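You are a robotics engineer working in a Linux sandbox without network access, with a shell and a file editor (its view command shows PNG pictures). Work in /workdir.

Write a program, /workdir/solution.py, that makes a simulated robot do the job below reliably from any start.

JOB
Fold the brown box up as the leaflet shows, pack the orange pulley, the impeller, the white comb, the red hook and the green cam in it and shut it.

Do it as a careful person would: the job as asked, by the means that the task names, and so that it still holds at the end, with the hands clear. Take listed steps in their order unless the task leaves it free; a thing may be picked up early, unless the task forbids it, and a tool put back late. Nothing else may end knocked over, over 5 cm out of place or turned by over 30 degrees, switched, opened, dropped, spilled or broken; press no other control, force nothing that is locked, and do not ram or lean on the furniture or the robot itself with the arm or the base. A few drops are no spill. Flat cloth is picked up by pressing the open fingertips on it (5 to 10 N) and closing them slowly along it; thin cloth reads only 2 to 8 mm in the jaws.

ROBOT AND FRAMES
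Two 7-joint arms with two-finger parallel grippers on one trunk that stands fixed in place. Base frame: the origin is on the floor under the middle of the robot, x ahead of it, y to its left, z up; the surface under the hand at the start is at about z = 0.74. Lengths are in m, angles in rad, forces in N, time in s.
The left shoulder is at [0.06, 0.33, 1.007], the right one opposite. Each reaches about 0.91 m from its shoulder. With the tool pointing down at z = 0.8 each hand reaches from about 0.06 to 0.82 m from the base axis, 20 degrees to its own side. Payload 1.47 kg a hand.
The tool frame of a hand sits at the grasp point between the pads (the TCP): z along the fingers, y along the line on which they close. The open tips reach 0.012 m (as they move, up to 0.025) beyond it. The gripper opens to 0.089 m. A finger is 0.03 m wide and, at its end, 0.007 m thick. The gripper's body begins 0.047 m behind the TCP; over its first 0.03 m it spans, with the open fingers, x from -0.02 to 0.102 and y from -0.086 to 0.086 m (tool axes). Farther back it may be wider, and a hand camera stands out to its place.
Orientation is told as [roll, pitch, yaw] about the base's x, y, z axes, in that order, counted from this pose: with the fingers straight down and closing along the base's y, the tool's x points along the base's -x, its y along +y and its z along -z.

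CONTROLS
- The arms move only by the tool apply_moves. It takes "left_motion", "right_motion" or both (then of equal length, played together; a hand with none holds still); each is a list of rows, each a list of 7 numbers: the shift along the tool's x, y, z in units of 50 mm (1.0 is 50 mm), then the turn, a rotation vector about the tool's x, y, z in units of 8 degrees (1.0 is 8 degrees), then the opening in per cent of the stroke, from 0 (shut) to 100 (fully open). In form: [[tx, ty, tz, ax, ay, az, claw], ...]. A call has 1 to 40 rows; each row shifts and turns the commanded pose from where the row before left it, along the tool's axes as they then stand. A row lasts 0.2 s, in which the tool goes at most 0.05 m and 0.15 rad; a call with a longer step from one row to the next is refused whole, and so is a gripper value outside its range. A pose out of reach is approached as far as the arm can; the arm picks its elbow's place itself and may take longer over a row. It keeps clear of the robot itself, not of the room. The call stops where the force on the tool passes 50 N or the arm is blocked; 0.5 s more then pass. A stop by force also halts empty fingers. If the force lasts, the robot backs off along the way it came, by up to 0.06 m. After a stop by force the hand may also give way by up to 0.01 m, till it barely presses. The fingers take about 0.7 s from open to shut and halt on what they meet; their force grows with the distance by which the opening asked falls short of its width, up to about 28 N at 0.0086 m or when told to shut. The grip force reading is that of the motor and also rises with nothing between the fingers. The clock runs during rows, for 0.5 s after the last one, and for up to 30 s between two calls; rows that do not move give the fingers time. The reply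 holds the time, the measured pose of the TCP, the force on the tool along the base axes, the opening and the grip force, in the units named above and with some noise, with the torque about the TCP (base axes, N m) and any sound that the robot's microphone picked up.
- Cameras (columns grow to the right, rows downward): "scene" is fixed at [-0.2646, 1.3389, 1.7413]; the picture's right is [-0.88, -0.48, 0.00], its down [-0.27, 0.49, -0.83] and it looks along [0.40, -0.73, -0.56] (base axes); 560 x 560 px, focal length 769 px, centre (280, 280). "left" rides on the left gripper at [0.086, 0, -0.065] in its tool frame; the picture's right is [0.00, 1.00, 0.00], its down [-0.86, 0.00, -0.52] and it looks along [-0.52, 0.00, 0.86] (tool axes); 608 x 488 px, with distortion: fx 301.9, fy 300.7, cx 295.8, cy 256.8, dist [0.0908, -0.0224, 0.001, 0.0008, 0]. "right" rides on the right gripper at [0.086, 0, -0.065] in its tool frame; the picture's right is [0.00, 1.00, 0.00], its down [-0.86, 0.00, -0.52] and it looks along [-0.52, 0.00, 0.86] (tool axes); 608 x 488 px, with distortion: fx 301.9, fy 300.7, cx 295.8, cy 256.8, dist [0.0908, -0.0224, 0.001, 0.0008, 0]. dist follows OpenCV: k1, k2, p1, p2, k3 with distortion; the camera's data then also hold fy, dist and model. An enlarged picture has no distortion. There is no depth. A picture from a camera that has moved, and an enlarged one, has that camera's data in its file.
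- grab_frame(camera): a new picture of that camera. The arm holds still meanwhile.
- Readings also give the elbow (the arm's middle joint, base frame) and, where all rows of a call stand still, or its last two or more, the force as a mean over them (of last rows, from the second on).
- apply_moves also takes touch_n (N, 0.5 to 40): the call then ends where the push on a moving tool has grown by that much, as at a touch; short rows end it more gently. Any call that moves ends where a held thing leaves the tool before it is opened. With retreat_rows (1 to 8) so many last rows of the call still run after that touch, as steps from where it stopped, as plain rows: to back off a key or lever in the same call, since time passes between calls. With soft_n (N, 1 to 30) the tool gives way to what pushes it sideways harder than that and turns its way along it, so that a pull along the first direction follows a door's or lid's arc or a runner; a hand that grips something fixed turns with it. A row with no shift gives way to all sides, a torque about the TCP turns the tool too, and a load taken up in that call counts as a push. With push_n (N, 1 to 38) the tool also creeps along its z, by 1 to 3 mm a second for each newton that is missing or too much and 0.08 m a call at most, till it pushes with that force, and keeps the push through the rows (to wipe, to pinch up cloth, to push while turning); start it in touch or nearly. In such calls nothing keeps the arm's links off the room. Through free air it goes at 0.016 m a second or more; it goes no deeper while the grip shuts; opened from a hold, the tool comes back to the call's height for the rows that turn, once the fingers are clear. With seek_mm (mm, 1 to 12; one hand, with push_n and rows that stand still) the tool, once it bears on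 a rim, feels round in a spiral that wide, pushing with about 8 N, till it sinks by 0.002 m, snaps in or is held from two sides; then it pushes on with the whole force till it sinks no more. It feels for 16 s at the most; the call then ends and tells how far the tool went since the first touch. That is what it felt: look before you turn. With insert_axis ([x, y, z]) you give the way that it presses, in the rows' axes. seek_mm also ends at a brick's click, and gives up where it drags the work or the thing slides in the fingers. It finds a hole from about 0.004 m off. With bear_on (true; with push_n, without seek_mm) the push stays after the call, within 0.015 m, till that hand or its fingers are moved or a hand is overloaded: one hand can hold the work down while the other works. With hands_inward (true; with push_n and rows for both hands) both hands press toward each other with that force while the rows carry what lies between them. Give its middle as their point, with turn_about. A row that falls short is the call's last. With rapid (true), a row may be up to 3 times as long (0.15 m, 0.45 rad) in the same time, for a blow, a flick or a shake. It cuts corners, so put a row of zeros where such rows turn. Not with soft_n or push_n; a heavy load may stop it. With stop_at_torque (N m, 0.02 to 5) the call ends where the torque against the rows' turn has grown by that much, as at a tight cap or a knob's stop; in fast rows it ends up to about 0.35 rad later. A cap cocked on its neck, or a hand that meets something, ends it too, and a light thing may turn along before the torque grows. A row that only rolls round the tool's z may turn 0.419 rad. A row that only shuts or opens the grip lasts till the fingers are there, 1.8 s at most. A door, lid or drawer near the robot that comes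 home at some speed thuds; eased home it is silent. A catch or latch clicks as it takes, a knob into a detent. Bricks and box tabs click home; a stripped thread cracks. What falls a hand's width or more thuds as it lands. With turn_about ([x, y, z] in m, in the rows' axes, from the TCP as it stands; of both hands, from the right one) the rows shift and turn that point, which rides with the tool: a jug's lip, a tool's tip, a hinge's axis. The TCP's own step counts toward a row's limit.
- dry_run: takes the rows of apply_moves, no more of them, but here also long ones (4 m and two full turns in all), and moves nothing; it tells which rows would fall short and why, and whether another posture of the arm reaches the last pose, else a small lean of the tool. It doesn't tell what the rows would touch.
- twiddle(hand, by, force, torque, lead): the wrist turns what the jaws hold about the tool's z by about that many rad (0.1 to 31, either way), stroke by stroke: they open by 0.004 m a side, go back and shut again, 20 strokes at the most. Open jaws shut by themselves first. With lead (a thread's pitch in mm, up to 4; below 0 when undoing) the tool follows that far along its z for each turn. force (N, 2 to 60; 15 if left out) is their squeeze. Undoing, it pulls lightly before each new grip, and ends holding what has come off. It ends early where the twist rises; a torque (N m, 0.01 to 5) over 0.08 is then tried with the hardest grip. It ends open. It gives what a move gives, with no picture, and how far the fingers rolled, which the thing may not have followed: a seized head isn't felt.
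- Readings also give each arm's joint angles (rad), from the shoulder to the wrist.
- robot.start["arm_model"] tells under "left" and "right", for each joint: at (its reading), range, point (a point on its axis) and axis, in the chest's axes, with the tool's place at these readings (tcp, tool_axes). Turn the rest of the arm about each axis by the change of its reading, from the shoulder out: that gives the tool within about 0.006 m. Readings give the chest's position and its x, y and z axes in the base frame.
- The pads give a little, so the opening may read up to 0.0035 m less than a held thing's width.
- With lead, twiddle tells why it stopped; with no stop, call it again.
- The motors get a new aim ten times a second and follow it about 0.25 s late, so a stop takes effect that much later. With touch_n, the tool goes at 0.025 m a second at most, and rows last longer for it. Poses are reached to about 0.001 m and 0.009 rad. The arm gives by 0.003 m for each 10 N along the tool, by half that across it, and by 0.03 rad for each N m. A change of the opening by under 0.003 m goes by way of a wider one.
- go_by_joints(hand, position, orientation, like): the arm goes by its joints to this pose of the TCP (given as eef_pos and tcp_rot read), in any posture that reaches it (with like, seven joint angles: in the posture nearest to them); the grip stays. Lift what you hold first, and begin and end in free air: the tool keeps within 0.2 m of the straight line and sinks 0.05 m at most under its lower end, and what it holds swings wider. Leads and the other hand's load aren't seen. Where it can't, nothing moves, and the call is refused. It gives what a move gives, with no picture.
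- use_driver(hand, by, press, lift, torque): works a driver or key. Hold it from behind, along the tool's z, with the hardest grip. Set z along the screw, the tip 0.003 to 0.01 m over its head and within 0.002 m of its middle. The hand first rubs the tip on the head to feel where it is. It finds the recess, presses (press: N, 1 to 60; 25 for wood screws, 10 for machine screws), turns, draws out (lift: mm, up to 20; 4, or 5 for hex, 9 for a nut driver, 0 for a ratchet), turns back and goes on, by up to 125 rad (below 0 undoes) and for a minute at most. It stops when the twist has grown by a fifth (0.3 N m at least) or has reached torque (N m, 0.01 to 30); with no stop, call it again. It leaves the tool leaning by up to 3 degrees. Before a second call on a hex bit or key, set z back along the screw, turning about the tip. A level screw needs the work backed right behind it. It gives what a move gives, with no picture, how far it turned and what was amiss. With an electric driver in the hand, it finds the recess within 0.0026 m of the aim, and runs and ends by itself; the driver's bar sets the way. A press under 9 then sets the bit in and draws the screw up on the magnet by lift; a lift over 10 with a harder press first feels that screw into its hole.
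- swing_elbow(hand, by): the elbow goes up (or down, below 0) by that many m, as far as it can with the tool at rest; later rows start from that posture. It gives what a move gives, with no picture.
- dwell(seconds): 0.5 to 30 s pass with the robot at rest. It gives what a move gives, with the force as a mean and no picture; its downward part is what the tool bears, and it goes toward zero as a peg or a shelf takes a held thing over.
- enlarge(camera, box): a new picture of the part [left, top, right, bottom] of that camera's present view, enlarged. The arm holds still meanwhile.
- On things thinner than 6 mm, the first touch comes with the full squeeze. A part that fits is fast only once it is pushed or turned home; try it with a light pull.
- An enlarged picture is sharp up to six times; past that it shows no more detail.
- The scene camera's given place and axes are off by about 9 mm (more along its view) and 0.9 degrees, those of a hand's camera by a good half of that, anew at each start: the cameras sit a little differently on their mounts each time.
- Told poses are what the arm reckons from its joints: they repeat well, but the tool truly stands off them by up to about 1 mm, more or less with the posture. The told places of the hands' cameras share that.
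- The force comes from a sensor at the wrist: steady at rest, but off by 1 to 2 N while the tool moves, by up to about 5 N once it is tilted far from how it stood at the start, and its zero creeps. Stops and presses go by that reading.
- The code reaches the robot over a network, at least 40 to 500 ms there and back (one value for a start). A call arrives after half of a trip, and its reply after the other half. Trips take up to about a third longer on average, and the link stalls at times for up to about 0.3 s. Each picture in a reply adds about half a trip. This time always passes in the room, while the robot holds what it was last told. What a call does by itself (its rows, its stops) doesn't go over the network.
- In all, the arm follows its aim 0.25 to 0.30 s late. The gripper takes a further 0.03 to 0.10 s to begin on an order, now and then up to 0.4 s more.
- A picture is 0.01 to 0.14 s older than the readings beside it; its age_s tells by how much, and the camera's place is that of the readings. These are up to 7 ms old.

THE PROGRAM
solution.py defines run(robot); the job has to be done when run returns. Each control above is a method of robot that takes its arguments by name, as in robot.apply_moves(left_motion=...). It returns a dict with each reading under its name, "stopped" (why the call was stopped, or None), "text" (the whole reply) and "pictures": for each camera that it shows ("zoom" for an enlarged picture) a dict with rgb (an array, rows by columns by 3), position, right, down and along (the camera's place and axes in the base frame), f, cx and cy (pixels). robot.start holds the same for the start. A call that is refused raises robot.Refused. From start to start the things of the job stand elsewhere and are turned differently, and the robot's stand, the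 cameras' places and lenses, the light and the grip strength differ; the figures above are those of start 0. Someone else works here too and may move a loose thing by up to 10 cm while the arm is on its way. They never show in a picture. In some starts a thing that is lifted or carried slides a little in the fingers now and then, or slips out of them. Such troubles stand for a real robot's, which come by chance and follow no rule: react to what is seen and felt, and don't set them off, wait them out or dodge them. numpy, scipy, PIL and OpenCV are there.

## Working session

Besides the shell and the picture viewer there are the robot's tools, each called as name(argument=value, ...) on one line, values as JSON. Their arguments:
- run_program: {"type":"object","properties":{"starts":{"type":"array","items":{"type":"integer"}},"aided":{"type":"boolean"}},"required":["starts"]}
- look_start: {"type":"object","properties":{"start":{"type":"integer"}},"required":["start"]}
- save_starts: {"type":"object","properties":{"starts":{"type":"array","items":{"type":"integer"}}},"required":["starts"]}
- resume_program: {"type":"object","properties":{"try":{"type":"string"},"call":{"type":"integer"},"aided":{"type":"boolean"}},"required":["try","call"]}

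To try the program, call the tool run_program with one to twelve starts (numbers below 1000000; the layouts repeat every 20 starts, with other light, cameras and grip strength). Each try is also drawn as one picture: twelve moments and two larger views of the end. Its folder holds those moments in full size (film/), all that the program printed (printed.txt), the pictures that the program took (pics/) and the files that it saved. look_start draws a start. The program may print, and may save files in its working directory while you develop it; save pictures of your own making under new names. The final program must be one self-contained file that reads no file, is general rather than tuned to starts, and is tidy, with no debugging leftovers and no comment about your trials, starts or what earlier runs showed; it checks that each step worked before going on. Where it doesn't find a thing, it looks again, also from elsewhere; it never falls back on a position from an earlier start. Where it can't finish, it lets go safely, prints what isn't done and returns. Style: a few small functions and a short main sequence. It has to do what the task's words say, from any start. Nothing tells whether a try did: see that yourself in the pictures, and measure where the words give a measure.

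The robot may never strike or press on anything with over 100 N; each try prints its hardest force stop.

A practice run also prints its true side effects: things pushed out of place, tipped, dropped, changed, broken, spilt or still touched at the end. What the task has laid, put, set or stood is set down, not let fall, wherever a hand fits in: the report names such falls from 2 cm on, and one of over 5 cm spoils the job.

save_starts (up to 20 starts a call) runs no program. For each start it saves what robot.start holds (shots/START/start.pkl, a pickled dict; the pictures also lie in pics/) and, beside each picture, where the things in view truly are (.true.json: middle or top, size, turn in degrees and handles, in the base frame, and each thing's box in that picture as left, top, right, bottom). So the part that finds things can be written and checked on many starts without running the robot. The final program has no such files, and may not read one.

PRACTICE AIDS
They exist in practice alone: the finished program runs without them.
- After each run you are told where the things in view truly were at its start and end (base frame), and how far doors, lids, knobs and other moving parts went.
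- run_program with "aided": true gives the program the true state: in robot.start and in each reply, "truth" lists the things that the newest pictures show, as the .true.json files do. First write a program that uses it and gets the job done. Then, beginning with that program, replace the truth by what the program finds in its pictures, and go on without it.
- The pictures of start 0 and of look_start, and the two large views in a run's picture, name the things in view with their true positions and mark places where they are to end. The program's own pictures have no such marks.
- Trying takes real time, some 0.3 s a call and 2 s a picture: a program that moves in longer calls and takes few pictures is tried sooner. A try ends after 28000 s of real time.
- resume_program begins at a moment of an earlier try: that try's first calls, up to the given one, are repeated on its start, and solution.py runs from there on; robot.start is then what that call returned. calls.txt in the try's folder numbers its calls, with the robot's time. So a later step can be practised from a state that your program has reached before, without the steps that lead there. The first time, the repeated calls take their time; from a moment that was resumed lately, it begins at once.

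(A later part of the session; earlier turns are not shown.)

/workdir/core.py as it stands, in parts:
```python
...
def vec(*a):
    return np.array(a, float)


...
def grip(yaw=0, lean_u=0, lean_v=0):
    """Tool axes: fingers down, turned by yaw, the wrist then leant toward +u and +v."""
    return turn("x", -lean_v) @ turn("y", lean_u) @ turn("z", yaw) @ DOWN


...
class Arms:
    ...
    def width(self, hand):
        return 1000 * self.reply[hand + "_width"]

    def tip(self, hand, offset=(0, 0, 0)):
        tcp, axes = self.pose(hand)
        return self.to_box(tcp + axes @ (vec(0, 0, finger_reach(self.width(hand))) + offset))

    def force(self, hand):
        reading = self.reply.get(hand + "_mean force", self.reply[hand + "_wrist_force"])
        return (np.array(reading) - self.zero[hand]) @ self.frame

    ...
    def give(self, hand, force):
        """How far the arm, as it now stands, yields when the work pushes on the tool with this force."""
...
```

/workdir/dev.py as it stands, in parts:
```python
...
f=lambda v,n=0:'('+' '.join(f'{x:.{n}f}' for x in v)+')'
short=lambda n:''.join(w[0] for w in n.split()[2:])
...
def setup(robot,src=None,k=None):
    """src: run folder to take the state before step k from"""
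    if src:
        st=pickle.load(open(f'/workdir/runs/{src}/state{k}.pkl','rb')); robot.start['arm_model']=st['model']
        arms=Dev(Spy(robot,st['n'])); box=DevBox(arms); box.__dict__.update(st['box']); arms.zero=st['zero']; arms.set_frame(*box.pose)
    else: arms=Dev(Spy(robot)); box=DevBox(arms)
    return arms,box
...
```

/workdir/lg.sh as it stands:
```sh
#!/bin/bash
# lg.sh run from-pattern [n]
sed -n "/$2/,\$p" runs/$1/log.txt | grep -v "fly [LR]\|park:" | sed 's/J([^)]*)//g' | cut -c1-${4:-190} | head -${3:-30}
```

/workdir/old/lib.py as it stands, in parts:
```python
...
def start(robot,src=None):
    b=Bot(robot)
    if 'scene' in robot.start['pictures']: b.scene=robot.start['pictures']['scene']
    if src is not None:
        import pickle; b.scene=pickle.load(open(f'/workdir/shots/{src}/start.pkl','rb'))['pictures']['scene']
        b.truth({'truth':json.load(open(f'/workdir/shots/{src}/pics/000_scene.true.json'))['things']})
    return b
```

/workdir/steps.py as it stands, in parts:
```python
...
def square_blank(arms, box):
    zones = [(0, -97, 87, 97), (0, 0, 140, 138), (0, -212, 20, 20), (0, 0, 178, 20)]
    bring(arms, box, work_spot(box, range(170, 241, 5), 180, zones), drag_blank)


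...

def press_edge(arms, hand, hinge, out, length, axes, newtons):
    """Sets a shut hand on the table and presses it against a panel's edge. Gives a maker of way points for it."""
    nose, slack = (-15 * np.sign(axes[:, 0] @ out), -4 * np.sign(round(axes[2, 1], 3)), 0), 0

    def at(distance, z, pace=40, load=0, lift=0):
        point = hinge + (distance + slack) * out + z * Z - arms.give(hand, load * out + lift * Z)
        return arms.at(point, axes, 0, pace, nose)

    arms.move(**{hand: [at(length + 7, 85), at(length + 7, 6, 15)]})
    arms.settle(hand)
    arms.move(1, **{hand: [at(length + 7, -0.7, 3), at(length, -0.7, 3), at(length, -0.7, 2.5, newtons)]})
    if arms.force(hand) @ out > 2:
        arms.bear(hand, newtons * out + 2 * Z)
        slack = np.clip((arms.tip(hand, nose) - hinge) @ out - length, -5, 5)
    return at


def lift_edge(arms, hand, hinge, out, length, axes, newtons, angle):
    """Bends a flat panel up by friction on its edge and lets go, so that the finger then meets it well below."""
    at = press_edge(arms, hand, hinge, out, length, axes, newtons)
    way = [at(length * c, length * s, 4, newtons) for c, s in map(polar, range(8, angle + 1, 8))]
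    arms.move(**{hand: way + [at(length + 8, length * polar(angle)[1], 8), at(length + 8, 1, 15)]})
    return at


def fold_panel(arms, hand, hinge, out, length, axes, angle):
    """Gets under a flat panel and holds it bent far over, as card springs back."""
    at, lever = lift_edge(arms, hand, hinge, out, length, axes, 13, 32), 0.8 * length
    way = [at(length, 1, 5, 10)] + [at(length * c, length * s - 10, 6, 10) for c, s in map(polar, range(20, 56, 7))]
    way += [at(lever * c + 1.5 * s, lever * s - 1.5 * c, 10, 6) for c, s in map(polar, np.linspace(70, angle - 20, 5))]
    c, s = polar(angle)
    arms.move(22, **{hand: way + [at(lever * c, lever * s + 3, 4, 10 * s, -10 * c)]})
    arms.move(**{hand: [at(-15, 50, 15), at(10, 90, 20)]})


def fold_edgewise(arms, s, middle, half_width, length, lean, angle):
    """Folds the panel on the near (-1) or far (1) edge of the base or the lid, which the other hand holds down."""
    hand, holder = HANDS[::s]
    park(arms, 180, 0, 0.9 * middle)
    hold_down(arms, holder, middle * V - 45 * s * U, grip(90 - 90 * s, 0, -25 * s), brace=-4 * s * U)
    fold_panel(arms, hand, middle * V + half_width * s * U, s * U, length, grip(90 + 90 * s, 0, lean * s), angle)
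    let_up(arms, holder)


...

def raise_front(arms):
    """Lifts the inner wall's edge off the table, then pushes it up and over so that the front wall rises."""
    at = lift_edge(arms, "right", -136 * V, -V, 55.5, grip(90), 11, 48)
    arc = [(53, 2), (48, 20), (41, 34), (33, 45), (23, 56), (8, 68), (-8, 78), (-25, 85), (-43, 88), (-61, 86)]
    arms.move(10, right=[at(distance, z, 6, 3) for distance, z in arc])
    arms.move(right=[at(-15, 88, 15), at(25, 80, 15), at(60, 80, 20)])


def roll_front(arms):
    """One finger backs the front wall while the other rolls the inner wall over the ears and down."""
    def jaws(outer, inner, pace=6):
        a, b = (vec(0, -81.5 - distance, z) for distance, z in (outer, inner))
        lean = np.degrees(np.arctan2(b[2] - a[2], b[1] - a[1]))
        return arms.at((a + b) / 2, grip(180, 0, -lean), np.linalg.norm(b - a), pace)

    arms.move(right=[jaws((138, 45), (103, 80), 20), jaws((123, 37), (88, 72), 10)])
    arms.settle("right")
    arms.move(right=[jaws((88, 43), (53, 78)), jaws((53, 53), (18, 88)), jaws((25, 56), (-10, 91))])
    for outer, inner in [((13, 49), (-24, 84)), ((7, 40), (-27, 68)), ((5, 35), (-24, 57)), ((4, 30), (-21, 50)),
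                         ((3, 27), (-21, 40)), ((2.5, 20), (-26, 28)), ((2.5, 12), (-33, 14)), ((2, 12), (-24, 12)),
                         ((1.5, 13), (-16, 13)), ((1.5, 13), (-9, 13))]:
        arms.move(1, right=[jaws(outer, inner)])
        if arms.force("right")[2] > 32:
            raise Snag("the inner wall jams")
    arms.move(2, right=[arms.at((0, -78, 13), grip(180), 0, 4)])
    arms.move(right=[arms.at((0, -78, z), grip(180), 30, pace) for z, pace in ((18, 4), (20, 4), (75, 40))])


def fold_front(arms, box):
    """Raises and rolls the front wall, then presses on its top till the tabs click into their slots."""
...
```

View /workdir/runs/070_start5/film.png

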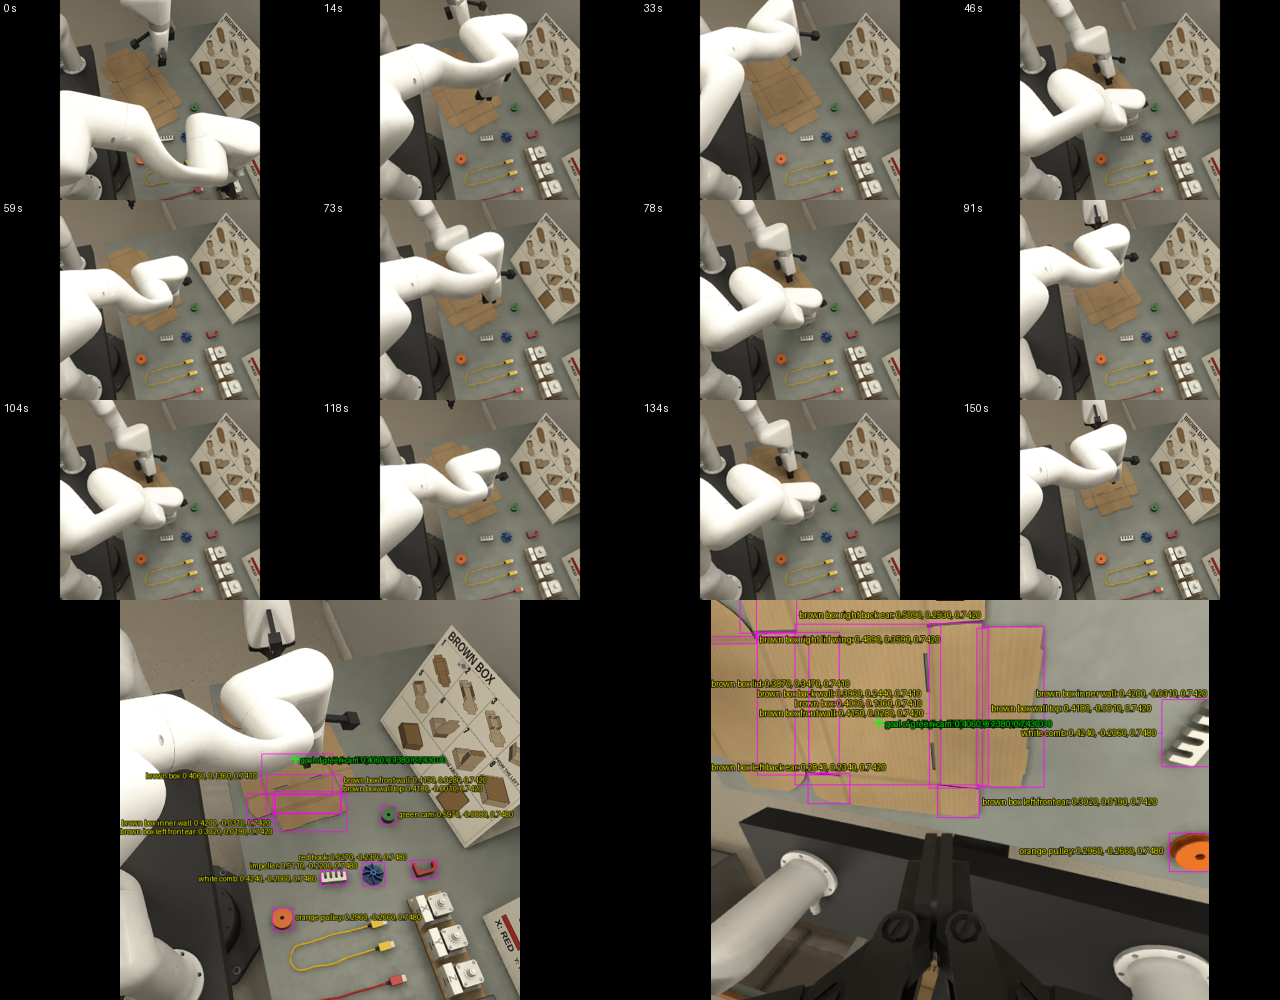

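```bash
cd /workdir && ./lg.sh 070_start13 "STEP 5" 24 150 | cut -d' ' -f1- | sed 's/roll_front/rf/'; grep -B3 "STEP 5" runs/070_start13/log.txt | grep FIT; ./lg.sh 070_start16 "STEP 5" 24 150 | tail -17| sed 's/roll_front/rf/'; grep -B3 "STEP 5" runs/070_start16/log.txt | grep FIT;  ./lg.sh 070_start7 "STEP 5" 24 150 | tail -17| sed 's/roll_front/rf/'
```

```text
STEP 5 #255 t557 fold and lock the front wall
#259[567.8] hold_down:112 L(1.9 44.3 14.4) e(2 -1 0) F(0 -1 0) w49.6 
#260[569.9] hold_down:115 L(-0.2 44.8 5.0) e(4 -1 11) F(-3 -0 20) w51.5 
#261[570.9] bear:170 L(-0.8 44.9 4.9) e(6 -1 13) F(-1 -1 24) w52.9 
#262[573.6] press_edge:134 R(-0.9 -215.3 6.5) e(-1 -2 0) F(-0 -0 0) 
#263[576.4] press_edge:136 R(0.4 -206.5 0.2) e(2 -8 -1) F(1 -12 3) 
#264[581.3] lift_edge:147 R(-0.1 -214.0 0.8) e(-0 1 -0) F(0 0 0) 
#266[591.8] raise_front:212 R(0.3 -87.2 86.7) e(1 1 0) F(-0 -1 2) 
#267[595.0] raise_front:213 R(0.5 -209.8 79.6) e(1 1 -0) F(0 -0 0) 
#268[598.7] rf:223 R(0.7 -185.3 54.0) e(1 2 -1) F(0 -0 -0) w49.3 
#269[602.9] rf:225 R(0.9 -89.7 73.6) e(1 -1 0) F(0 -2 0) w49.3 
#270[604.9] rf:229 R(0.8 -76.6 67.8) e(1 -1 1) F(0 -2 3) w51.5 
#271[606.2] rf:229 R(0.9 -70.0 57.9) e(1 1 4) F(0 0 6) w44.5 
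#272[607.5] rf:229 R(0.7 -69.7 50.2) e(1 2 4) F(-0 1 7) w37.5 
#273[609.3] rf:229 R(1.0 -71.0 45.9) e(1 2 6) F(1 1 8) w33.3 
#274[610.6] rf:229 R(1.3 -69.9 41.8) e(1 2 8) F(-2 1 11) w28.0 
#275[611.8] rf:229 R(0.8 -66.4 30.5) e(1 3 6) F(-0 2 9) w30.8 
#276[613.3] rf:229 R(-0.2 -65.4 15.3) e(-0 1 2) F(-0 1 4) w35.3 
#277[614.3] rf:229 R(-0.3 -67.8 12.9) e(-0 3 1) F(2 5 1) w27.2 
#278[615.9] rf:229 R(-0.6 -74.1 12.3) e(-1 0 -1) F(0 1 2) w15.7 
#279[617.0] rf:229 R(-0.4 -75.8 12.3) e(-0 2 -1) F(1 5 0) w12.0 
#280[618.4] rf:232 R(-0.7 -77.0 11.6) e(-1 1 -1) F(-0 3 0) w9.2 
#281[620.1] rf:233 R(0.2 -80.1 74.4) e(0 -2 -1) F(0 -0 -0) w30.5 
#282[623.1] fold_front:247 R(0.7 -72.0 56.6) e(1 2 6) F(-1 1 8) 
   FIT #255 1.00 [456.7 176.7   3.7] side-83 ear--90 side+85 ear+-87 | true (2 1 1) 4 0 lbe86 lfe87 ls81 rbe85 rfe84 rs84
#111[328.0] raise_front:212 R(-0.6 -88.5 87.1) e(-0 -1 1) F(-0 -1 1) 
#112[330.6] raise_front:213 R(-0.2 -211.3 80.2) e(-0 -0 0) F(-0 0 -0) 
#113[334.4] rf:223 R(-0.5 -186.7 54.5) e(-1 0 -0) F(0 -1 2) w49.9 
#114[339.0] rf:225 R(0.4 -89.9 73.4) e(0 -1 -0) F(-0 -1 0) w49.9 
#115[341.2] rf:229 R(1.0 -77.0 67.0) e(1 -1 0) F(1 -1 2) w51.5 
#116[342.6] rf:229 R(0.7 -70.1 58.0) e(1 1 4) F(0 1 6) w45.4 
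#117[344.0] rf:229 R(0.6 -70.3 50.4) e(0 2 4) F(1 1 6) w36.8 
#118[345.4] rf:229 R(0.8 -71.4 47.2) e(1 2 7) F(-2 -0 11) w33.6 
#120[348.8] rf:229 R(1.2 -70.7 40.0) e(1 2 6) F(-2 0 7) w29.1 
#121[350.8] rf:229 R(1.2 -67.7 27.4) e(1 2 3) F(1 2 2) w30.7 
#122[353.0] rf:229 R(1.4 -64.7 15.2) e(1 1 2) F(1 3 0) w35.8 
#123[354.2] rf:229 R(0.9 -69.5 13.7) e(1 1 2) F(1 2 0) w26.2 
#124[355.4] rf:229 R(1.2 -71.3 13.2) e(1 3 0) F(2 5 -3) w22.7 
#125[356.6] rf:229 R(0.4 -73.7 13.5) e(0 3 1) F(1 6 -1) w19.2 
#126[358.0] rf:232 R(0.4 -73.9 13.5) e(0 4 1) F(1 5 -1) w18.9 
#127[360.0] rf:233 R(0.9 -77.7 75.8) e(1 0 1) F(-0 1 -2) w30.1 
#128[363.2] fold_front:247 R(1.0 -71.0 56.1) e(1 3 5) F(-2 2 5) 
   FIT #100 1.00 [499.  169.3   2.6] side-84 ear--87 side+85 ear+-86 | true (-0 1 1) 3 0 lbe86 lfe85 ls83 rbe86 rfe85 rs84
#156[396.0] raise_front:212 R(-0.0 -88.0 87.2) e(0 -1 1) F(1 -1 2) 
#157[398.4] raise_front:213 R(0.5 -210.3 80.2) e(1 0 0) F(0 0 0) 
#158[402.0] rf:223 R(0.7 -187.4 55.3) e(1 -0 1) F(1 -0 -0) w49.6 
#159[406.3] rf:225 R(0.0 -89.8 73.8) e(0 -1 0) F(0 -1 0) w49.6 
#160[408.2] rf:229 R(0.4 -76.3 66.8) e(0 -0 0) F(1 -2 2) w50.8 
#161[409.4] rf:229 R(-0.1 -69.2 57.5) e(-0 2 3) F(-0 -0 5) w44.4 
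#162[410.7] rf:229 R(-0.5 -68.7 50.5) e(-1 3 4) F(-0 1 7) w36.7 
#163[411.9] rf:229 R(-0.5 -70.1 46.2) e(-1 3 6) F(-1 1 9) w33.1 
#165[415.8] rf:229 R(-0.7 -70.0 34.8) e(-1 2 1) F(-0 4 4) w28.3 
#166[417.6] rf:229 R(-0.7 -68.8 22.8) e(-1 1 -1) F(1 4 2) w30.7 
#167[419.0] rf:229 R(-0.3 -67.2 10.8) e(-0 -1 -2) F(-1 2 2) w35.2 
#168[420.0] rf:229 R(-0.3 -69.7 10.2) e(-0 1 -2) F(-2 4 2) w26.8 
#169[421.0] rf:229 R(-0.3 -71.9 11.4) e(-0 2 -2) F(-0 7 0) w19.6 
#170[422.9] rf:229 R(-0.2 -75.1 11.8) e(-0 3 -1) F(-1 7 0) w13.2 
#171[424.3] rf:232 R(0.1 -77.2 11.9) e(0 1 -1) F(-1 5 2) w9.2 
#172[426.1] rf:233 R(0.4 -79.3 73.1) e(0 -1 -2) F(-0 0 0) w30.0 
#173[429.1] fold_front:247 R(0.5 -73.6 56.5) e(0 0 5) F(-3 -3 12)  heard: click, click
```

```bash
cd /workdir && python3 - <<'EOF'
s=open('steps.py').read(); o=open('old/steps7.py').read()
cut=lambda t,a,b:t[t.index(a):t.index(b)]
s=s.replace(cut(s,'def lift_edge(','def fold_edgewise('),cut(o,'def fold_panel(','def fold_edgewise('))
s=s.replace(cut(s,'def press_edge(','    arms.move(**{hand: [at(length + 7, 85)'),'''def press_edge(arms, hand, hinge, out, length, axes, newtons, width=0):
    """Sets a hand's lower finger on the table and presses it against a panel's edge. Gives a maker of way points."""
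    nose, slack = (-15 * np.sign(axes[:, 0] @ out), -(width / 2 + 4) * np.sign(round(axes[2, 1], 3)), 0), 0

    def at(distance, z, pace=40, load=0, lift=0, axes=axes):
        point = hinge + (distance + slack) * out + z * Z - arms.give(hand, load * out + lift * Z)
        return arms.at(point, axes, width, pace, nose)

''')
s=s.replace(cut(s,'def raise_front(','def roll_front('),'''def raise_front(arms):
    """One finger lifts the inner wall's edge by friction, so that the other gets below it and pushes the wall up."""
    at, below = press_edge(arms, "right", vec(-25, -81.5, 0), -V, 110, grip(86, -1), 11, 44), grip(94, 18)
    arms.move(right=[at(109.5, 9, 3, 11, axes=grip(86, 8)), at(108.5, 18, 3, 10, axes=grip(86, 18))])
    arc = [(111, 18, 9), (106, 36, 5), (99, 50, 3), (91, 61, 3), (81, 72, 3), (66, 84, 3), (50, 94, 3), (33, 101, 3),
           (15, 104, 3), (-3, 102, 3)]
    arms.move(10, right=[at(distance, z, 6, load, axes=below) for distance, z, load in arc])
    arms.move(right=[at(40, 102, 15, axes=below), at(115, 85, 20)])


''')
s=s.replace('''((2.5, 12), (-33, 14)), ((2, 12), (-24, 12)),
                         ((1.5, 13), (-16, 13)), ((1.5, 13), (-9, 13))]:''','''((2.5, 12), (-33, 12)), ((3, 9), (-24, 6)),
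                         ((2, 8), (-16, 7)), ((1.5, 8), (-9, 8))]:''').replace('arms.at((0, -78, 13), grip(180), 0, 4)','arms.at((0, -78, 9), grip(180), 0, 4)')
s=s.replace('for z, pace in ((18, 4), (20, 4), (75, 40))','for z, pace in ((12, 4), (16, 4), (75, 40))')
s=s.replace('(0, -212, 20, 20)','(0, -212, 35, 20)')
open('steps.py','w').write(s)
EOF
cat > solution.py <<'EOF'
import sys; sys.path.insert(0,'/workdir')
from dev import *
def run(robot):
    t=robot.start['t']; src={293:'066_start16',306:'066_start13'}.get(round(t),'070_start16')
    arms,box=setup(robot,src,5); arms.joints=False
    def ang():
        arms.robot.grab_frame(camera='right'); T=dict(arms.robot.truth); return ' '.join(short(n)+'%.0f'%T[n]['now'] for n in ('brown box front wall','brown box wall top','brown box inner wall',"brown box left front ear") if n in T)
    mv=arms.move
    def move(*a,**k):
        mv(*a,**k)
        if 'right' in k and 'left' not in k: print(f(arms.tip('right')),f(arms.force('right')),'w%.1f'%arms.width('right'),'g%.0f'%arms.reply['right_grasp_force'],ang())
    arms.move=move
    fold_front(arms,box); print(arms.clicks)
EOF
grep "STEP 5" runs/070_start16/log.txt runs/066_start13/log.txt
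```

```text
runs/070_start16/log.txt:STEP 5 #100 t292 fold and lock the front wall
runs/066_start13/log.txt:STEP 5 #111 t306 fold and lock the front wall
```

resume_program(try="070_start16", call=100, aided=true)

```text
start 16: the program ran to its end; ended at 372 s after 51 calls; force stops 0; side effects: none; picture: runs/071_start16/film.png
truly, at the start (base frame, m): brown box middle [0.469, 0.123, 0.741], turned 17.0 degrees; orange pulley middle [0.507, -0.147, 0.748], turned -121.0 degrees; brown box inside top [0.468, 0.124, 0.743], turned 17.0 degrees; impeller middle [0.589, -0.108, 0.748], turned -148.0 degrees; white comb middle [0.763, -0.142, 0.748], turned -146.0 degrees; red hook middle [0.693, -0.047, 0.748], turned 158.0 degrees; green cam middle [0.727, 0.042, 0.748], turned 86.0 degrees; yellow plug middle [0.584, -0.274, 0.745], turned -90.0 degrees; red plug middle [0.584, -0.341, 0.745], turned -90.0 degrees; yellow plug middle [0.584, -0.226, 0.745], turned -90.0 degrees; red plug middle [0.584, -0.389, 0.745], turned -90.0 degrees; yellow lead middle [0.474, -0.25, 0.743]; red lead middle [0.475, -0.365, 0.743]; brown box back wall middle [0.437, 0.226, 0.741], turned to -0.0 degrees (shut 90.0, open 0.0); brown box left back ear middle [0.329, 0.192, 0.741], turned to 0.0 degrees (shut 90.0, open 0.0); brown box lid middle [0.406, 0.324, 0.741], turned to -0.0 degrees (shut 90.0, open 0.0)
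truly, at the end (base frame, m): brown box middle [0.501, 0.17, 0.741], turned 3.0 degrees; orange pulley middle [0.507, -0.147, 0.748], turned -121.0 degrees; brown box inside top [0.501, 0.172, 0.743], turned 3.0 degrees; impeller middle [0.589, -0.108, 0.748], turned -148.0 degrees; green cam middle [0.727, 0.042, 0.748], turned 86.0 degrees; brown box wall top middle [0.505, 0.092, 0.795], turned to 82.2 degrees (shut 90.0, open 0.0); brown box inner wall middle [0.505, 0.095, 0.769], turned to 96.9 degrees (shut 90.0, open 0.0); brown box front wall middle [0.505, 0.088, 0.768], turned to 89.5 degrees (shut 90.0, open 0.0); brown box left front ear middle [0.448, 0.089, 0.769], turned to 89.6 degrees (shut 90.0, open 0.0); brown box right front ear middle [0.563, 0.095, 0.769], turned to 89.6 degrees (shut 90.0, open 0.0); brown box left back ear middle [0.439, 0.247, 0.769], turned to 86.3 degrees (shut 90.0, open 0.0); brown box right back ear middle [0.555, 0.254, 0.769], turned to 85.4 degrees (shut 90.0, open 0.0); brown box back wall middle [0.495, 0.278, 0.742], turned to 0.2 degrees (shut 90.0, open 0.0); brown box left side middle [0.414, 0.165, 0.768], turned to 88.8 degrees (shut 90.0, open 0.0); brown box right side middle [0.588, 0.175, 0.768], turned to 88.8 degrees (shut 90.0, open 0.0); brown box lid middle [0.49, 0.381, 0.742], turned to -0.3 degrees (shut 90.0, open 0.0)
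truly, parts that move: brown box back wall turns from 90 (shut) to 0 (open) degrees: -0 at the start, -1.1 to 0.3 on the way, 0.2 at the end; brown box left back ear turns from 90 (shut) to 0 (open) degrees: 0 at the start, -22.9 to 154.1 on the way, 86.3 at the end; brown box lid turns from 90 (shut) to 0 (open) degrees: -0 at the start, -0.3 to 0.1 on the way, -0.3 at the end; brown box left front ear turns from 90 (shut) to 0 (open) degrees: -0 at the start, -22.9 to 152 on the way, 89.6 at the end; brown box left lid wing turns from 90 (shut) to 0 (open) degrees: 0 at the start, 0 to 0 on the way, 0 at the end; brown box inner wall turns from 90 (shut) to 0 (open) degrees: -0 at the start, -0 to 110.2 on the way, 96.9 at the end; brown box left side turns from 90 (shut) to 0 (open) degrees: -0 at the start, -0 to 144.6 on the way, 88.8 at the end; brown box right back ear turns from 90 (shut) to 0 (open) degrees: 0 at the start, -25.9 to 152.3 on the way, 85.4 at the end
(-0 -215 7) (-0 0 -0) w44.2 g0 fw0 wt-0 iw0 lfe85
(-1 -209 0) (1 -12 3) w44.2 g0 fw-0 wt-0 iw0 lfe85
(-3 -206 10) (0 -9 0) w44.2 g0 fw4 wt5 iw4
(0 -90 94) (1 -1 0) w44.5 g1 fw88 wt14 iw5
(0 -213 85) (-0 -0 -0) w44.2 g0 wt9 iw1 lfe85
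(-0 -187 54) (0 -1 2) w49.6 g0 fw47 wt9 iw1 lfe85
(1 -89 74) (0 -2 -0) w49.6 g0 fw91 wt13 iw4 lfe91
(1 -77 68) (-0 -2 2) w50.9 g0 fw92 wt24 iw12 lfe101
(2 -69 59) (0 1 6) w45.1 g2 fw91 wt45 iw12 lfe96
(2 -69 52) (-0 2 7) w38.1 g3 fw88 wt63 iw13 lfe96
(2 -72 42) (2 3 6) w33.6 g4 fw85 wt90 iw10 lfe89
(2 -72 39) (-1 0 10) w28.5 g3 fw87 wt90 iw30 lfe89
(1 -69 26) (1 2 4) w30.7 g2 fw90 wt98 iw44 lfe90
(-1 -68 9) (-1 3 -0) w35.8 g2 fw90 wt98 iw56 lfe90
(-1 -70 9) (-3 5 4) w31.4 g10 fw90 wt96 iw62 lfe90
(-0 -73 9) (-2 6 4) w22.4 g10 fw90 wt80 iw87 lfe90
(-0 -75 9) (-1 8 2) w14.1 g11 fw90 wt71 iw104 lfe90
(-0 -78 9) (-2 5 5) w9.6 g20 fw90 wt70 iw110 lfe90
(-1 -81 71) (-0 1 -3) w30.4 g0 fw90 wt78 iw101 lfe90
(0 -76 56) (-6 -4 12) w0.0 g22 fw90 wt82 iw97 lfe91
(-0 -76 76) (-0 1 -2) w0.0 g20 fw90 wt82 iw97 lfe90
2
```

```bash
cd /workdir && cat core.py && cat dev.py && cat dev_solution.py && cat build.py && cat lg.sh
```

```text
import re
import numpy as np
from collections import namedtuple
from scipy.spatial.transform import Rotation

DOWN = np.diag([-1.0, 1.0, -1.0])
STROKE = 88.9
HANDS = ("left", "right")
SHOULDER = {"left": (60, 330, 1007), "right": (60, -330, 1007)}
JOINT_GIVE = np.array([0.6, 1.1, 1.6, 0.7, 0, 0.65, 0])
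U, V, Z = np.eye(3)
Stop = namedtuple("Stop", "tcp axes width pace")


def vec(*a):
    return np.array(a, float)


def turn(axis, degrees):
    return Rotation.from_euler(axis, degrees, degrees=True).as_matrix()


def polar(degrees):
    return np.cos(np.radians(degrees)), np.sin(np.radians(degrees))


def grip(yaw=0, lean_u=0, lean_v=0):
    """Tool axes: fingers down, turned by yaw, the wrist then leant toward +u and +v."""
    return turn("x", -lean_v) @ turn("y", lean_u) @ turn("z", yaw) @ DOWN


def finger_reach(width):
    """How far the finger tips stand beyond the TCP at this opening."""
    return np.sqrt(55 ** 2 - (width / 2 - 9) ** 2) - 30.04


class Snag(Exception):
    """A step didn't go as it should."""


class Arms:
    """Both hands, moved by way points that are given in mm in the frame of the box."""

    def __init__(self, robot):
        self.robot, self.reply, self.model = robot, robot.start, robot.start["arm_model"]
        self.origin, self.frame = vec(0, 0, 740), np.eye(3)
        self.carrying, self.clicks = False, 0
        self.aim, self.zero = {}, {h: np.zeros(3) for h in HANDS}
        for hand in HANDS:
            self.aim[hand] = Stop(*self.pose(hand), self.width(hand), 0)

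    def set_frame(self, x, y, yaw):
        self.origin[:2], self.frame = (x, y), turn("z", yaw)

    def to_base(self, point):
        return self.origin + np.asarray(point, float) @ self.frame.T

    def to_box(self, point):
        return (np.asarray(point, float) - self.origin) @ self.frame

    def pose(self, hand):
        axes = Rotation.from_euler("xyz", self.reply[hand + "_tcp_rot"]).as_matrix() @ DOWN
        return 1000 * np.array(self.reply[hand + "_eef_pos"]), axes

    def width(self, hand):
        return 1000 * self.reply[hand + "_width"]

    def tip(self, hand, offset=(0, 0, 0)):
        tcp, axes = self.pose(hand)
        return self.to_box(tcp + axes @ (vec(0, 0, finger_reach(self.width(hand))) + offset))

    def force(self, hand):
        reading = self.reply.get(hand + "_mean force", self.reply[hand + "_wrist_force"])
        return (np.array(reading) - self.zero[hand]) @ self.frame

    def settle(self, hand):
        """With the hand in free air: take its pose as its aim and its force reading as zero."""
        self.zero[hand] = self.zero[hand] + self.frame @ self.force(hand)
        self.aim[hand] = self.aim[hand]._replace(tcp=self.pose(hand)[0])

    def resync(self, hand):
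        self.aim[hand] = Stop(*self.pose(hand), self.aim[hand].width, 0)

    def at(self, point, axes, width=0, pace=40, offset=(0, 0, 0)):
        """Way point that puts the middle of the tips, or a point offset from it, at this point."""
        axes = self.frame @ axes
        return Stop(self.to_base(point) - axes @ (vec(0, 0, finger_reach(width)) + offset), axes, width, pace)

    def easy(self, hand, point, axes):
        """The tool axes, leant as far as needed to keep the wrist well within the arm's reach."""
        arm = np.asarray(point) - 271 * axes[:, 2] - self.to_box(SHOULDER[hand])
        span = np.linalg.norm(arm)
        tilt = (np.clip(span, 300, 670) - span) / 271
        return Rotation.from_rotvec(tilt * np.cross(Z, arm) / span).as_matrix() @ axes

    def by(self, hand, shift=(0, 0, 0), width=None, pace=40):
        """Way point at this shift from the hand's present aim."""
        aim = self.aim[hand]
        return Stop(aim.tcp + self.frame @ shift, aim.axes, aim.width if width is None else width, pace)

    def touch(self, hand, stop, newtons):
        """Moves a hand toward a way point and tells whether it met something on the way."""
        try:
            self.move(options={"touch_n": newtons}, **{hand: [stop]})
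        except Snag:
            if "as was asked" in (self.reply["stopped"] or ""):
                return True
            raise
        return False

    def move(self, hold=0, options=None, **ways):
        """Runs the hands' way points together. Card that slides off the fingers is no reason to stop."""
        steps = self.interpolate(ways, hold)
        while any(steps.values()):
            rows = {hand + "_motion": [row(a, b) for a, b in zip([self.aim[hand]] + stops, stops[:40])]
                    for hand, stops in steps.items()}
            self.reply = self.robot.apply_moves(**rows, **(options or {}))
            self.clicks += self.reply["text"].count("click")
            stopped = self.reply["stopped"] or ""
            if "left the tool" in stopped and not self.carrying:
                steps = self.take_up(steps, int(re.search(r"row (\d+)", stopped + " row 40").group(1)))
                continue
            self.aim.update({hand: stops[:40][-1] for hand, stops in steps.items()})
            if stopped or "out of reach" in self.reply["text"]:
                for hand in HANDS if stopped else ways:
                    self.resync(hand)
                raise Snag("a move was cut short")
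            steps = {hand: stops[40:] for hand, stops in steps.items()}

    def take_up(self, steps, number):
        """The steps that are left after a stop in this row, for both hands, as a stop slackens both."""
        left = {hand: stops[min(number, len(stops)) - 1:] for hand, stops in steps.items()}
        count = len(next(iter(left.values())))
        ways = {hand: [stop._replace(pace=50) for stop in left.get(hand, [self.aim[hand]] * count)] for hand in HANDS}
        for hand in HANDS:
            self.resync(hand)
            ways[hand].insert(0, ways[hand][0]._replace(pace=4))
        return self.interpolate(ways, 0)

    def interpolate(self, ways, hold):
        steps = {hand: [self.aim[hand]] for hand in ways}
        for stops in zip(*ways.values()):
            legs = [(steps[h][-1], s, Rotation.from_matrix(steps[h][-1].axes.T @ s.axes).as_rotvec())
                    for h, s in zip(ways, stops)]
            count = max(rows_needed(*leg) for leg in legs)
            for hand, (a, b, spin) in zip(ways, legs):
                steps[hand] += [Stop(a.tcp + t * (b.tcp - a.tcp), a.axes @ Rotation.from_rotvec(t * spin).as_matrix(),
                                     a.width + t * (b.width - a.width), 0) for t in np.arange(1, count + 1) / count]
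        return {hand: stops[1:] + stops[-1:] * hold for hand, stops in steps.items()}

    def give(self, hand, force):
        """How far the arm, as it now stands, yields when the work pushes on the tool with this force."""
        model = self.model[hand]
        rotation, shift, joints = np.eye(3), np.zeros(3), []
        bends = np.array(self.reply[hand + "_joint angles"]) - model["at"]
        for point, axis, bend in zip(np.array(model["point"]), np.array(model["axis"]), bends):
            joints.append((rotation @ point + shift, rotation @ axis))
            spin = Rotation.from_rotvec(axis * bend).as_matrix()
            rotation, shift = rotation @ spin, shift + rotation @ (point - spin @ point)
        tcp = rotation @ model["tcp"] + shift
        levers = np.array([np.cross(axis, tcp - point) for point, axis in joints]) @ self.frame
        return 0.2 * force + (JOINT_GIVE * (levers @ force)) @ levers

    def bear(self, hand, force):
        """Shifts the aim of a hand that is in touch until the work pushes back with this force."""
        for _ in range(2):
            miss = self.force(hand) - force
            if np.linalg.norm(miss) < 4:
                break
            self.move(1, **{hand: [self.by(hand, self.give(hand, miss), pace=4)]})

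    def fly(self, hand, stop):
        """Takes a hand through free air to a way point, with the elbow upright and the wrist unwound."""
        side, arm, ahead = 1 if hand == "left" else -1, stop.tcp - SHOULDER[hand], -stop.axes[:, 0]
        bearing, yaw = np.degrees(np.arctan2([arm[1], ahead[1]], [arm[0], ahead[0]]))
        like = np.radians([-side * bearing, 15, 0, 110, 0, 90, side * (yaw - bearing) % 360 - 180])
        self.reply = self.robot.go_by_joints(hand=hand, position=(stop.tcp / 1000).tolist(), like=like.tolist(),
                                             orientation=Rotation.from_matrix(stop.axes @ DOWN).as_euler("xyz").tolist())
        self.resync(hand)
        if self.reply["stopped"]:
            raise Snag("a move was cut short")

    def rise(self, hand, height, width=None):
        return self.by(hand, max(0, height - self.tip(hand)[2]) * Z, width)


def rows_needed(a, b, spin):
    return int(np.ceil(max(np.linalg.norm(b.tcp - a.tcp) / b.pace, np.linalg.norm(spin) / 0.14, 1) - 1e-6))


def row(a, b):
    spin = Rotation.from_matrix(a.axes.T @ b.axes).as_rotvec(degrees=True)
    return [*(a.axes.T @ (b.tcp - a.tcp) / 50).tolist(), *(spin / 8).tolist(), float(np.clip(100 * b.width / STROKE, 0, 100))]
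import sys,json,pickle,inspect,time,traceback,os
import core,vision,steps
from steps import *
np.set_printoptions(precision=1,suppress=True,linewidth=200)
f=lambda v,n=0:'('+' '.join(f'{x:.{n}f}' for x in v)+')'
short=lambda n:''.join(w[0] for w in n.split()[2:])
class Spy:
    """wraps the robot: counts calls, logs"""
    def __init__(s,r,base=0): s.r=r; s.start=r.start; s.Refused=r.Refused; s.n=base; s.truth={}
    def __getattr__(s,k):
        def call(**a):
            r=getattr(s.r,k)(**a); s.n+=1
            if k=='grab_frame': s.truth={t['name']:t for t in r.get('truth',[])}
            return r
        return call
LOG=open('log.txt','w')
def log(*a,show=False):
    print(*a,file=LOG,flush=True)
    if show: print(*a)
class Dev(Arms):
    verbose=False; joints=True
    def move(s,hold=0,options=None,**ways):
        ok=False
        try: super().move(hold,options,**ways); ok=True
        finally:
            fr=[x for x in inspect.stack(0)[1:] if x.function not in('move','travel','touch')][0]; r=s.reply; o=f"#{s.robot.n}[{r['t']}] {fr.function}:{fr.lineno}"
            for h in ways: o+=f" {h[0].upper()}{f(s.tip(h),1)} e{f((s.pose(h)[0]-s.aim[h].tcp)@s.frame)} F{f(s.force(h))}"+(f" w{s.width(h):.1f}" if s.width(h)>0.2 else '')+(' J'+f(np.degrees(r[h+'_joint angles'])) if s.joints else '')
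            extra=[l for l in r['text'].split('\n') if l and not l.startswith(('stops so far','left_','right_','chest','t:','left joints','right joints'))]
            log(o,*[e[:200] for e in extra],show=s.verbose or (not ok and not options))
    def fly(s,hand,stop):
        try: super().fly(hand,stop)
        finally:
            r=s.reply; extra=[l for l in r['text'].split('\n') if l and not l.startswith(('stops so far','left_','right_','chest','t:','left joints','right joints'))]
            log(f"#{s.robot.n}[{r['t']}] fly {hand[0].upper()}{f(s.tip(hand))} e{f(s.pose(hand)[0]-stop.tcp)} J{f(np.degrees(r[hand+'_joint angles']))}",*[e[:200] for e in extra],show=s.verbose or bool(extra))
    def peek(s,tag='',cam='left'):
        s.robot.grab_frame(camera=cam); log('   PEEK',tag,s.truth(),show=True)
    def truth(s):
        T=s.robot.truth; b=T.get('brown box')
        return (f(s.to_box(np.array(b['centre'])*1000))+f" {b['yaw']:.0f} {b['tilt']} " if b else '')+' '.join(short(n)+str(round(t['now'])) for n,t in sorted(T.items()) if 'now' in t and abs(t['now'])>1.4)
class DevBox(Box):
    def believe(s,pose,folds,share):
        ok=super().believe(pose,folds,share); nm=lambda k:k if isinstance(k,str) else k[0]+''.join('-+'[i>0] for i in k[1:])
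        log(f'   FIT #{s.arms.robot.n} {share:.2f}',pose,' '.join(f'{nm(k)}{folds[k]:.0f}' for k in s.loose),'| true',s.arms.truth(),show=s.show)
        return ok
    loose=(); show=False
    def track(s,view,loose): s.loose=list(loose); return super().track(view,loose)
    def note_parts(s,view):
        seen=super().note_parts(view); T=s.arms.robot.truth
        log(f'   PARTS #{s.arms.robot.n}',*[n.split()[-1]+'m%.0f'%s.parts[n][0]+(f(np.r_[s.parts[n][1:3]-1000*np.array(T[n]['centre'][:2]),(s.parts[n][3]-T[n]['yaw']+45)%90-45]) if n in T else f(s.parts[n][1:])) for n in seen])
        return seen
def setup(robot,src=None,k=None):
    """src: run folder to take the state before step k from"""
    if src:
        st=pickle.load(open(f'/workdir/runs/{src}/state{k}.pkl','rb')); robot.start['arm_model']=st['model']
        arms=Dev(Spy(robot,st['n'])); box=DevBox(arms); box.__dict__.update(st['box']); arms.zero=st['zero']; arms.set_frame(*box.pose)
    else: arms=Dev(Spy(robot)); box=DevBox(arms)
    return arms,box
def dev_attempt(arms,action):
    try: return action()
    except (Snag,arms.robot.Refused) as e:
        log(f'SNAG #{arms.robot.n}',e,[f'{x.name}:{x.lineno}' for x in traceback.extract_tb(e.__traceback__) if x.name not in('<lambda>','move','dev_attempt')],show=True); let_go(arms)
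steps.attempt=dev_attempt
def play(arms,box,first=0,last=99):
    for k,(name,action,check,*a) in enumerate(steps.STEPS):
        if not first<=k<=last: continue
        pickle.dump(dict(model=arms.model,n=arms.robot.n,zero=arms.zero,box={q:v for q,v in box.__dict__.items() if q!='arms'}),open(f'state{k}.pkl','wb'))
        if k==1: log('TABLE',f(box.table))
        log(f'STEP {k} #{arms.robot.n} t{arms.reply["t"]:.0f} {name}')
        def checked(*a):
            ok=check(*a)
            if not ok: log('CHECK FAILED',k,name,f'#{arms.robot.n}',box.packed if k==11 else arms.truth(),show=True)
            return ok
        if not dev_attempt(arms,lambda: achieve(arms,box,action,checked,*a)): return False
    return True
import sys; sys.path.insert(0,'/workdir')
from dev import *
def run(robot):
    arms,box=setup(robot); print('DONE' if play(arms,box) else 'FAILED')
"""builds final.py from core, vision, steps"""
import re
heads,bodies=[],[]
for n in ('core','vision','steps'):
    lines=open(f'/workdir/{n}.py').read().split('\n'); i=0
    while lines[i].startswith(('import ','from ')):
        if not lines[i].endswith('import *'): heads.append(lines[i])
        i+=1
    bodies.append('\n'.join(lines[i:]).strip('\n'))
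std=[h for h in heads if h.split()[1] in('re','collections','contextlib','itertools')]; oth=[h for h in heads if h not in std]
key=lambda h:(h.startswith('from'),h)
doc=open('/workdir/doc.txt').read()
open('/workdir/final.py','w').write(doc+'\n'.join(sorted(std,key=key))+'\n\n'+'\n'.join(sorted(oth,key=key))+'\n\n'+'\n\n\n'.join(bodies)+'\n')
#!/bin/bash
# lg.sh run from-pattern [n]
sed -n "/$2/,\$p" runs/$1/log.txt | grep -v "fly [LR]\|park:" | sed 's/J([^)]*)//g' | cut -c1-${4:-190} | head -${3:-30}
```

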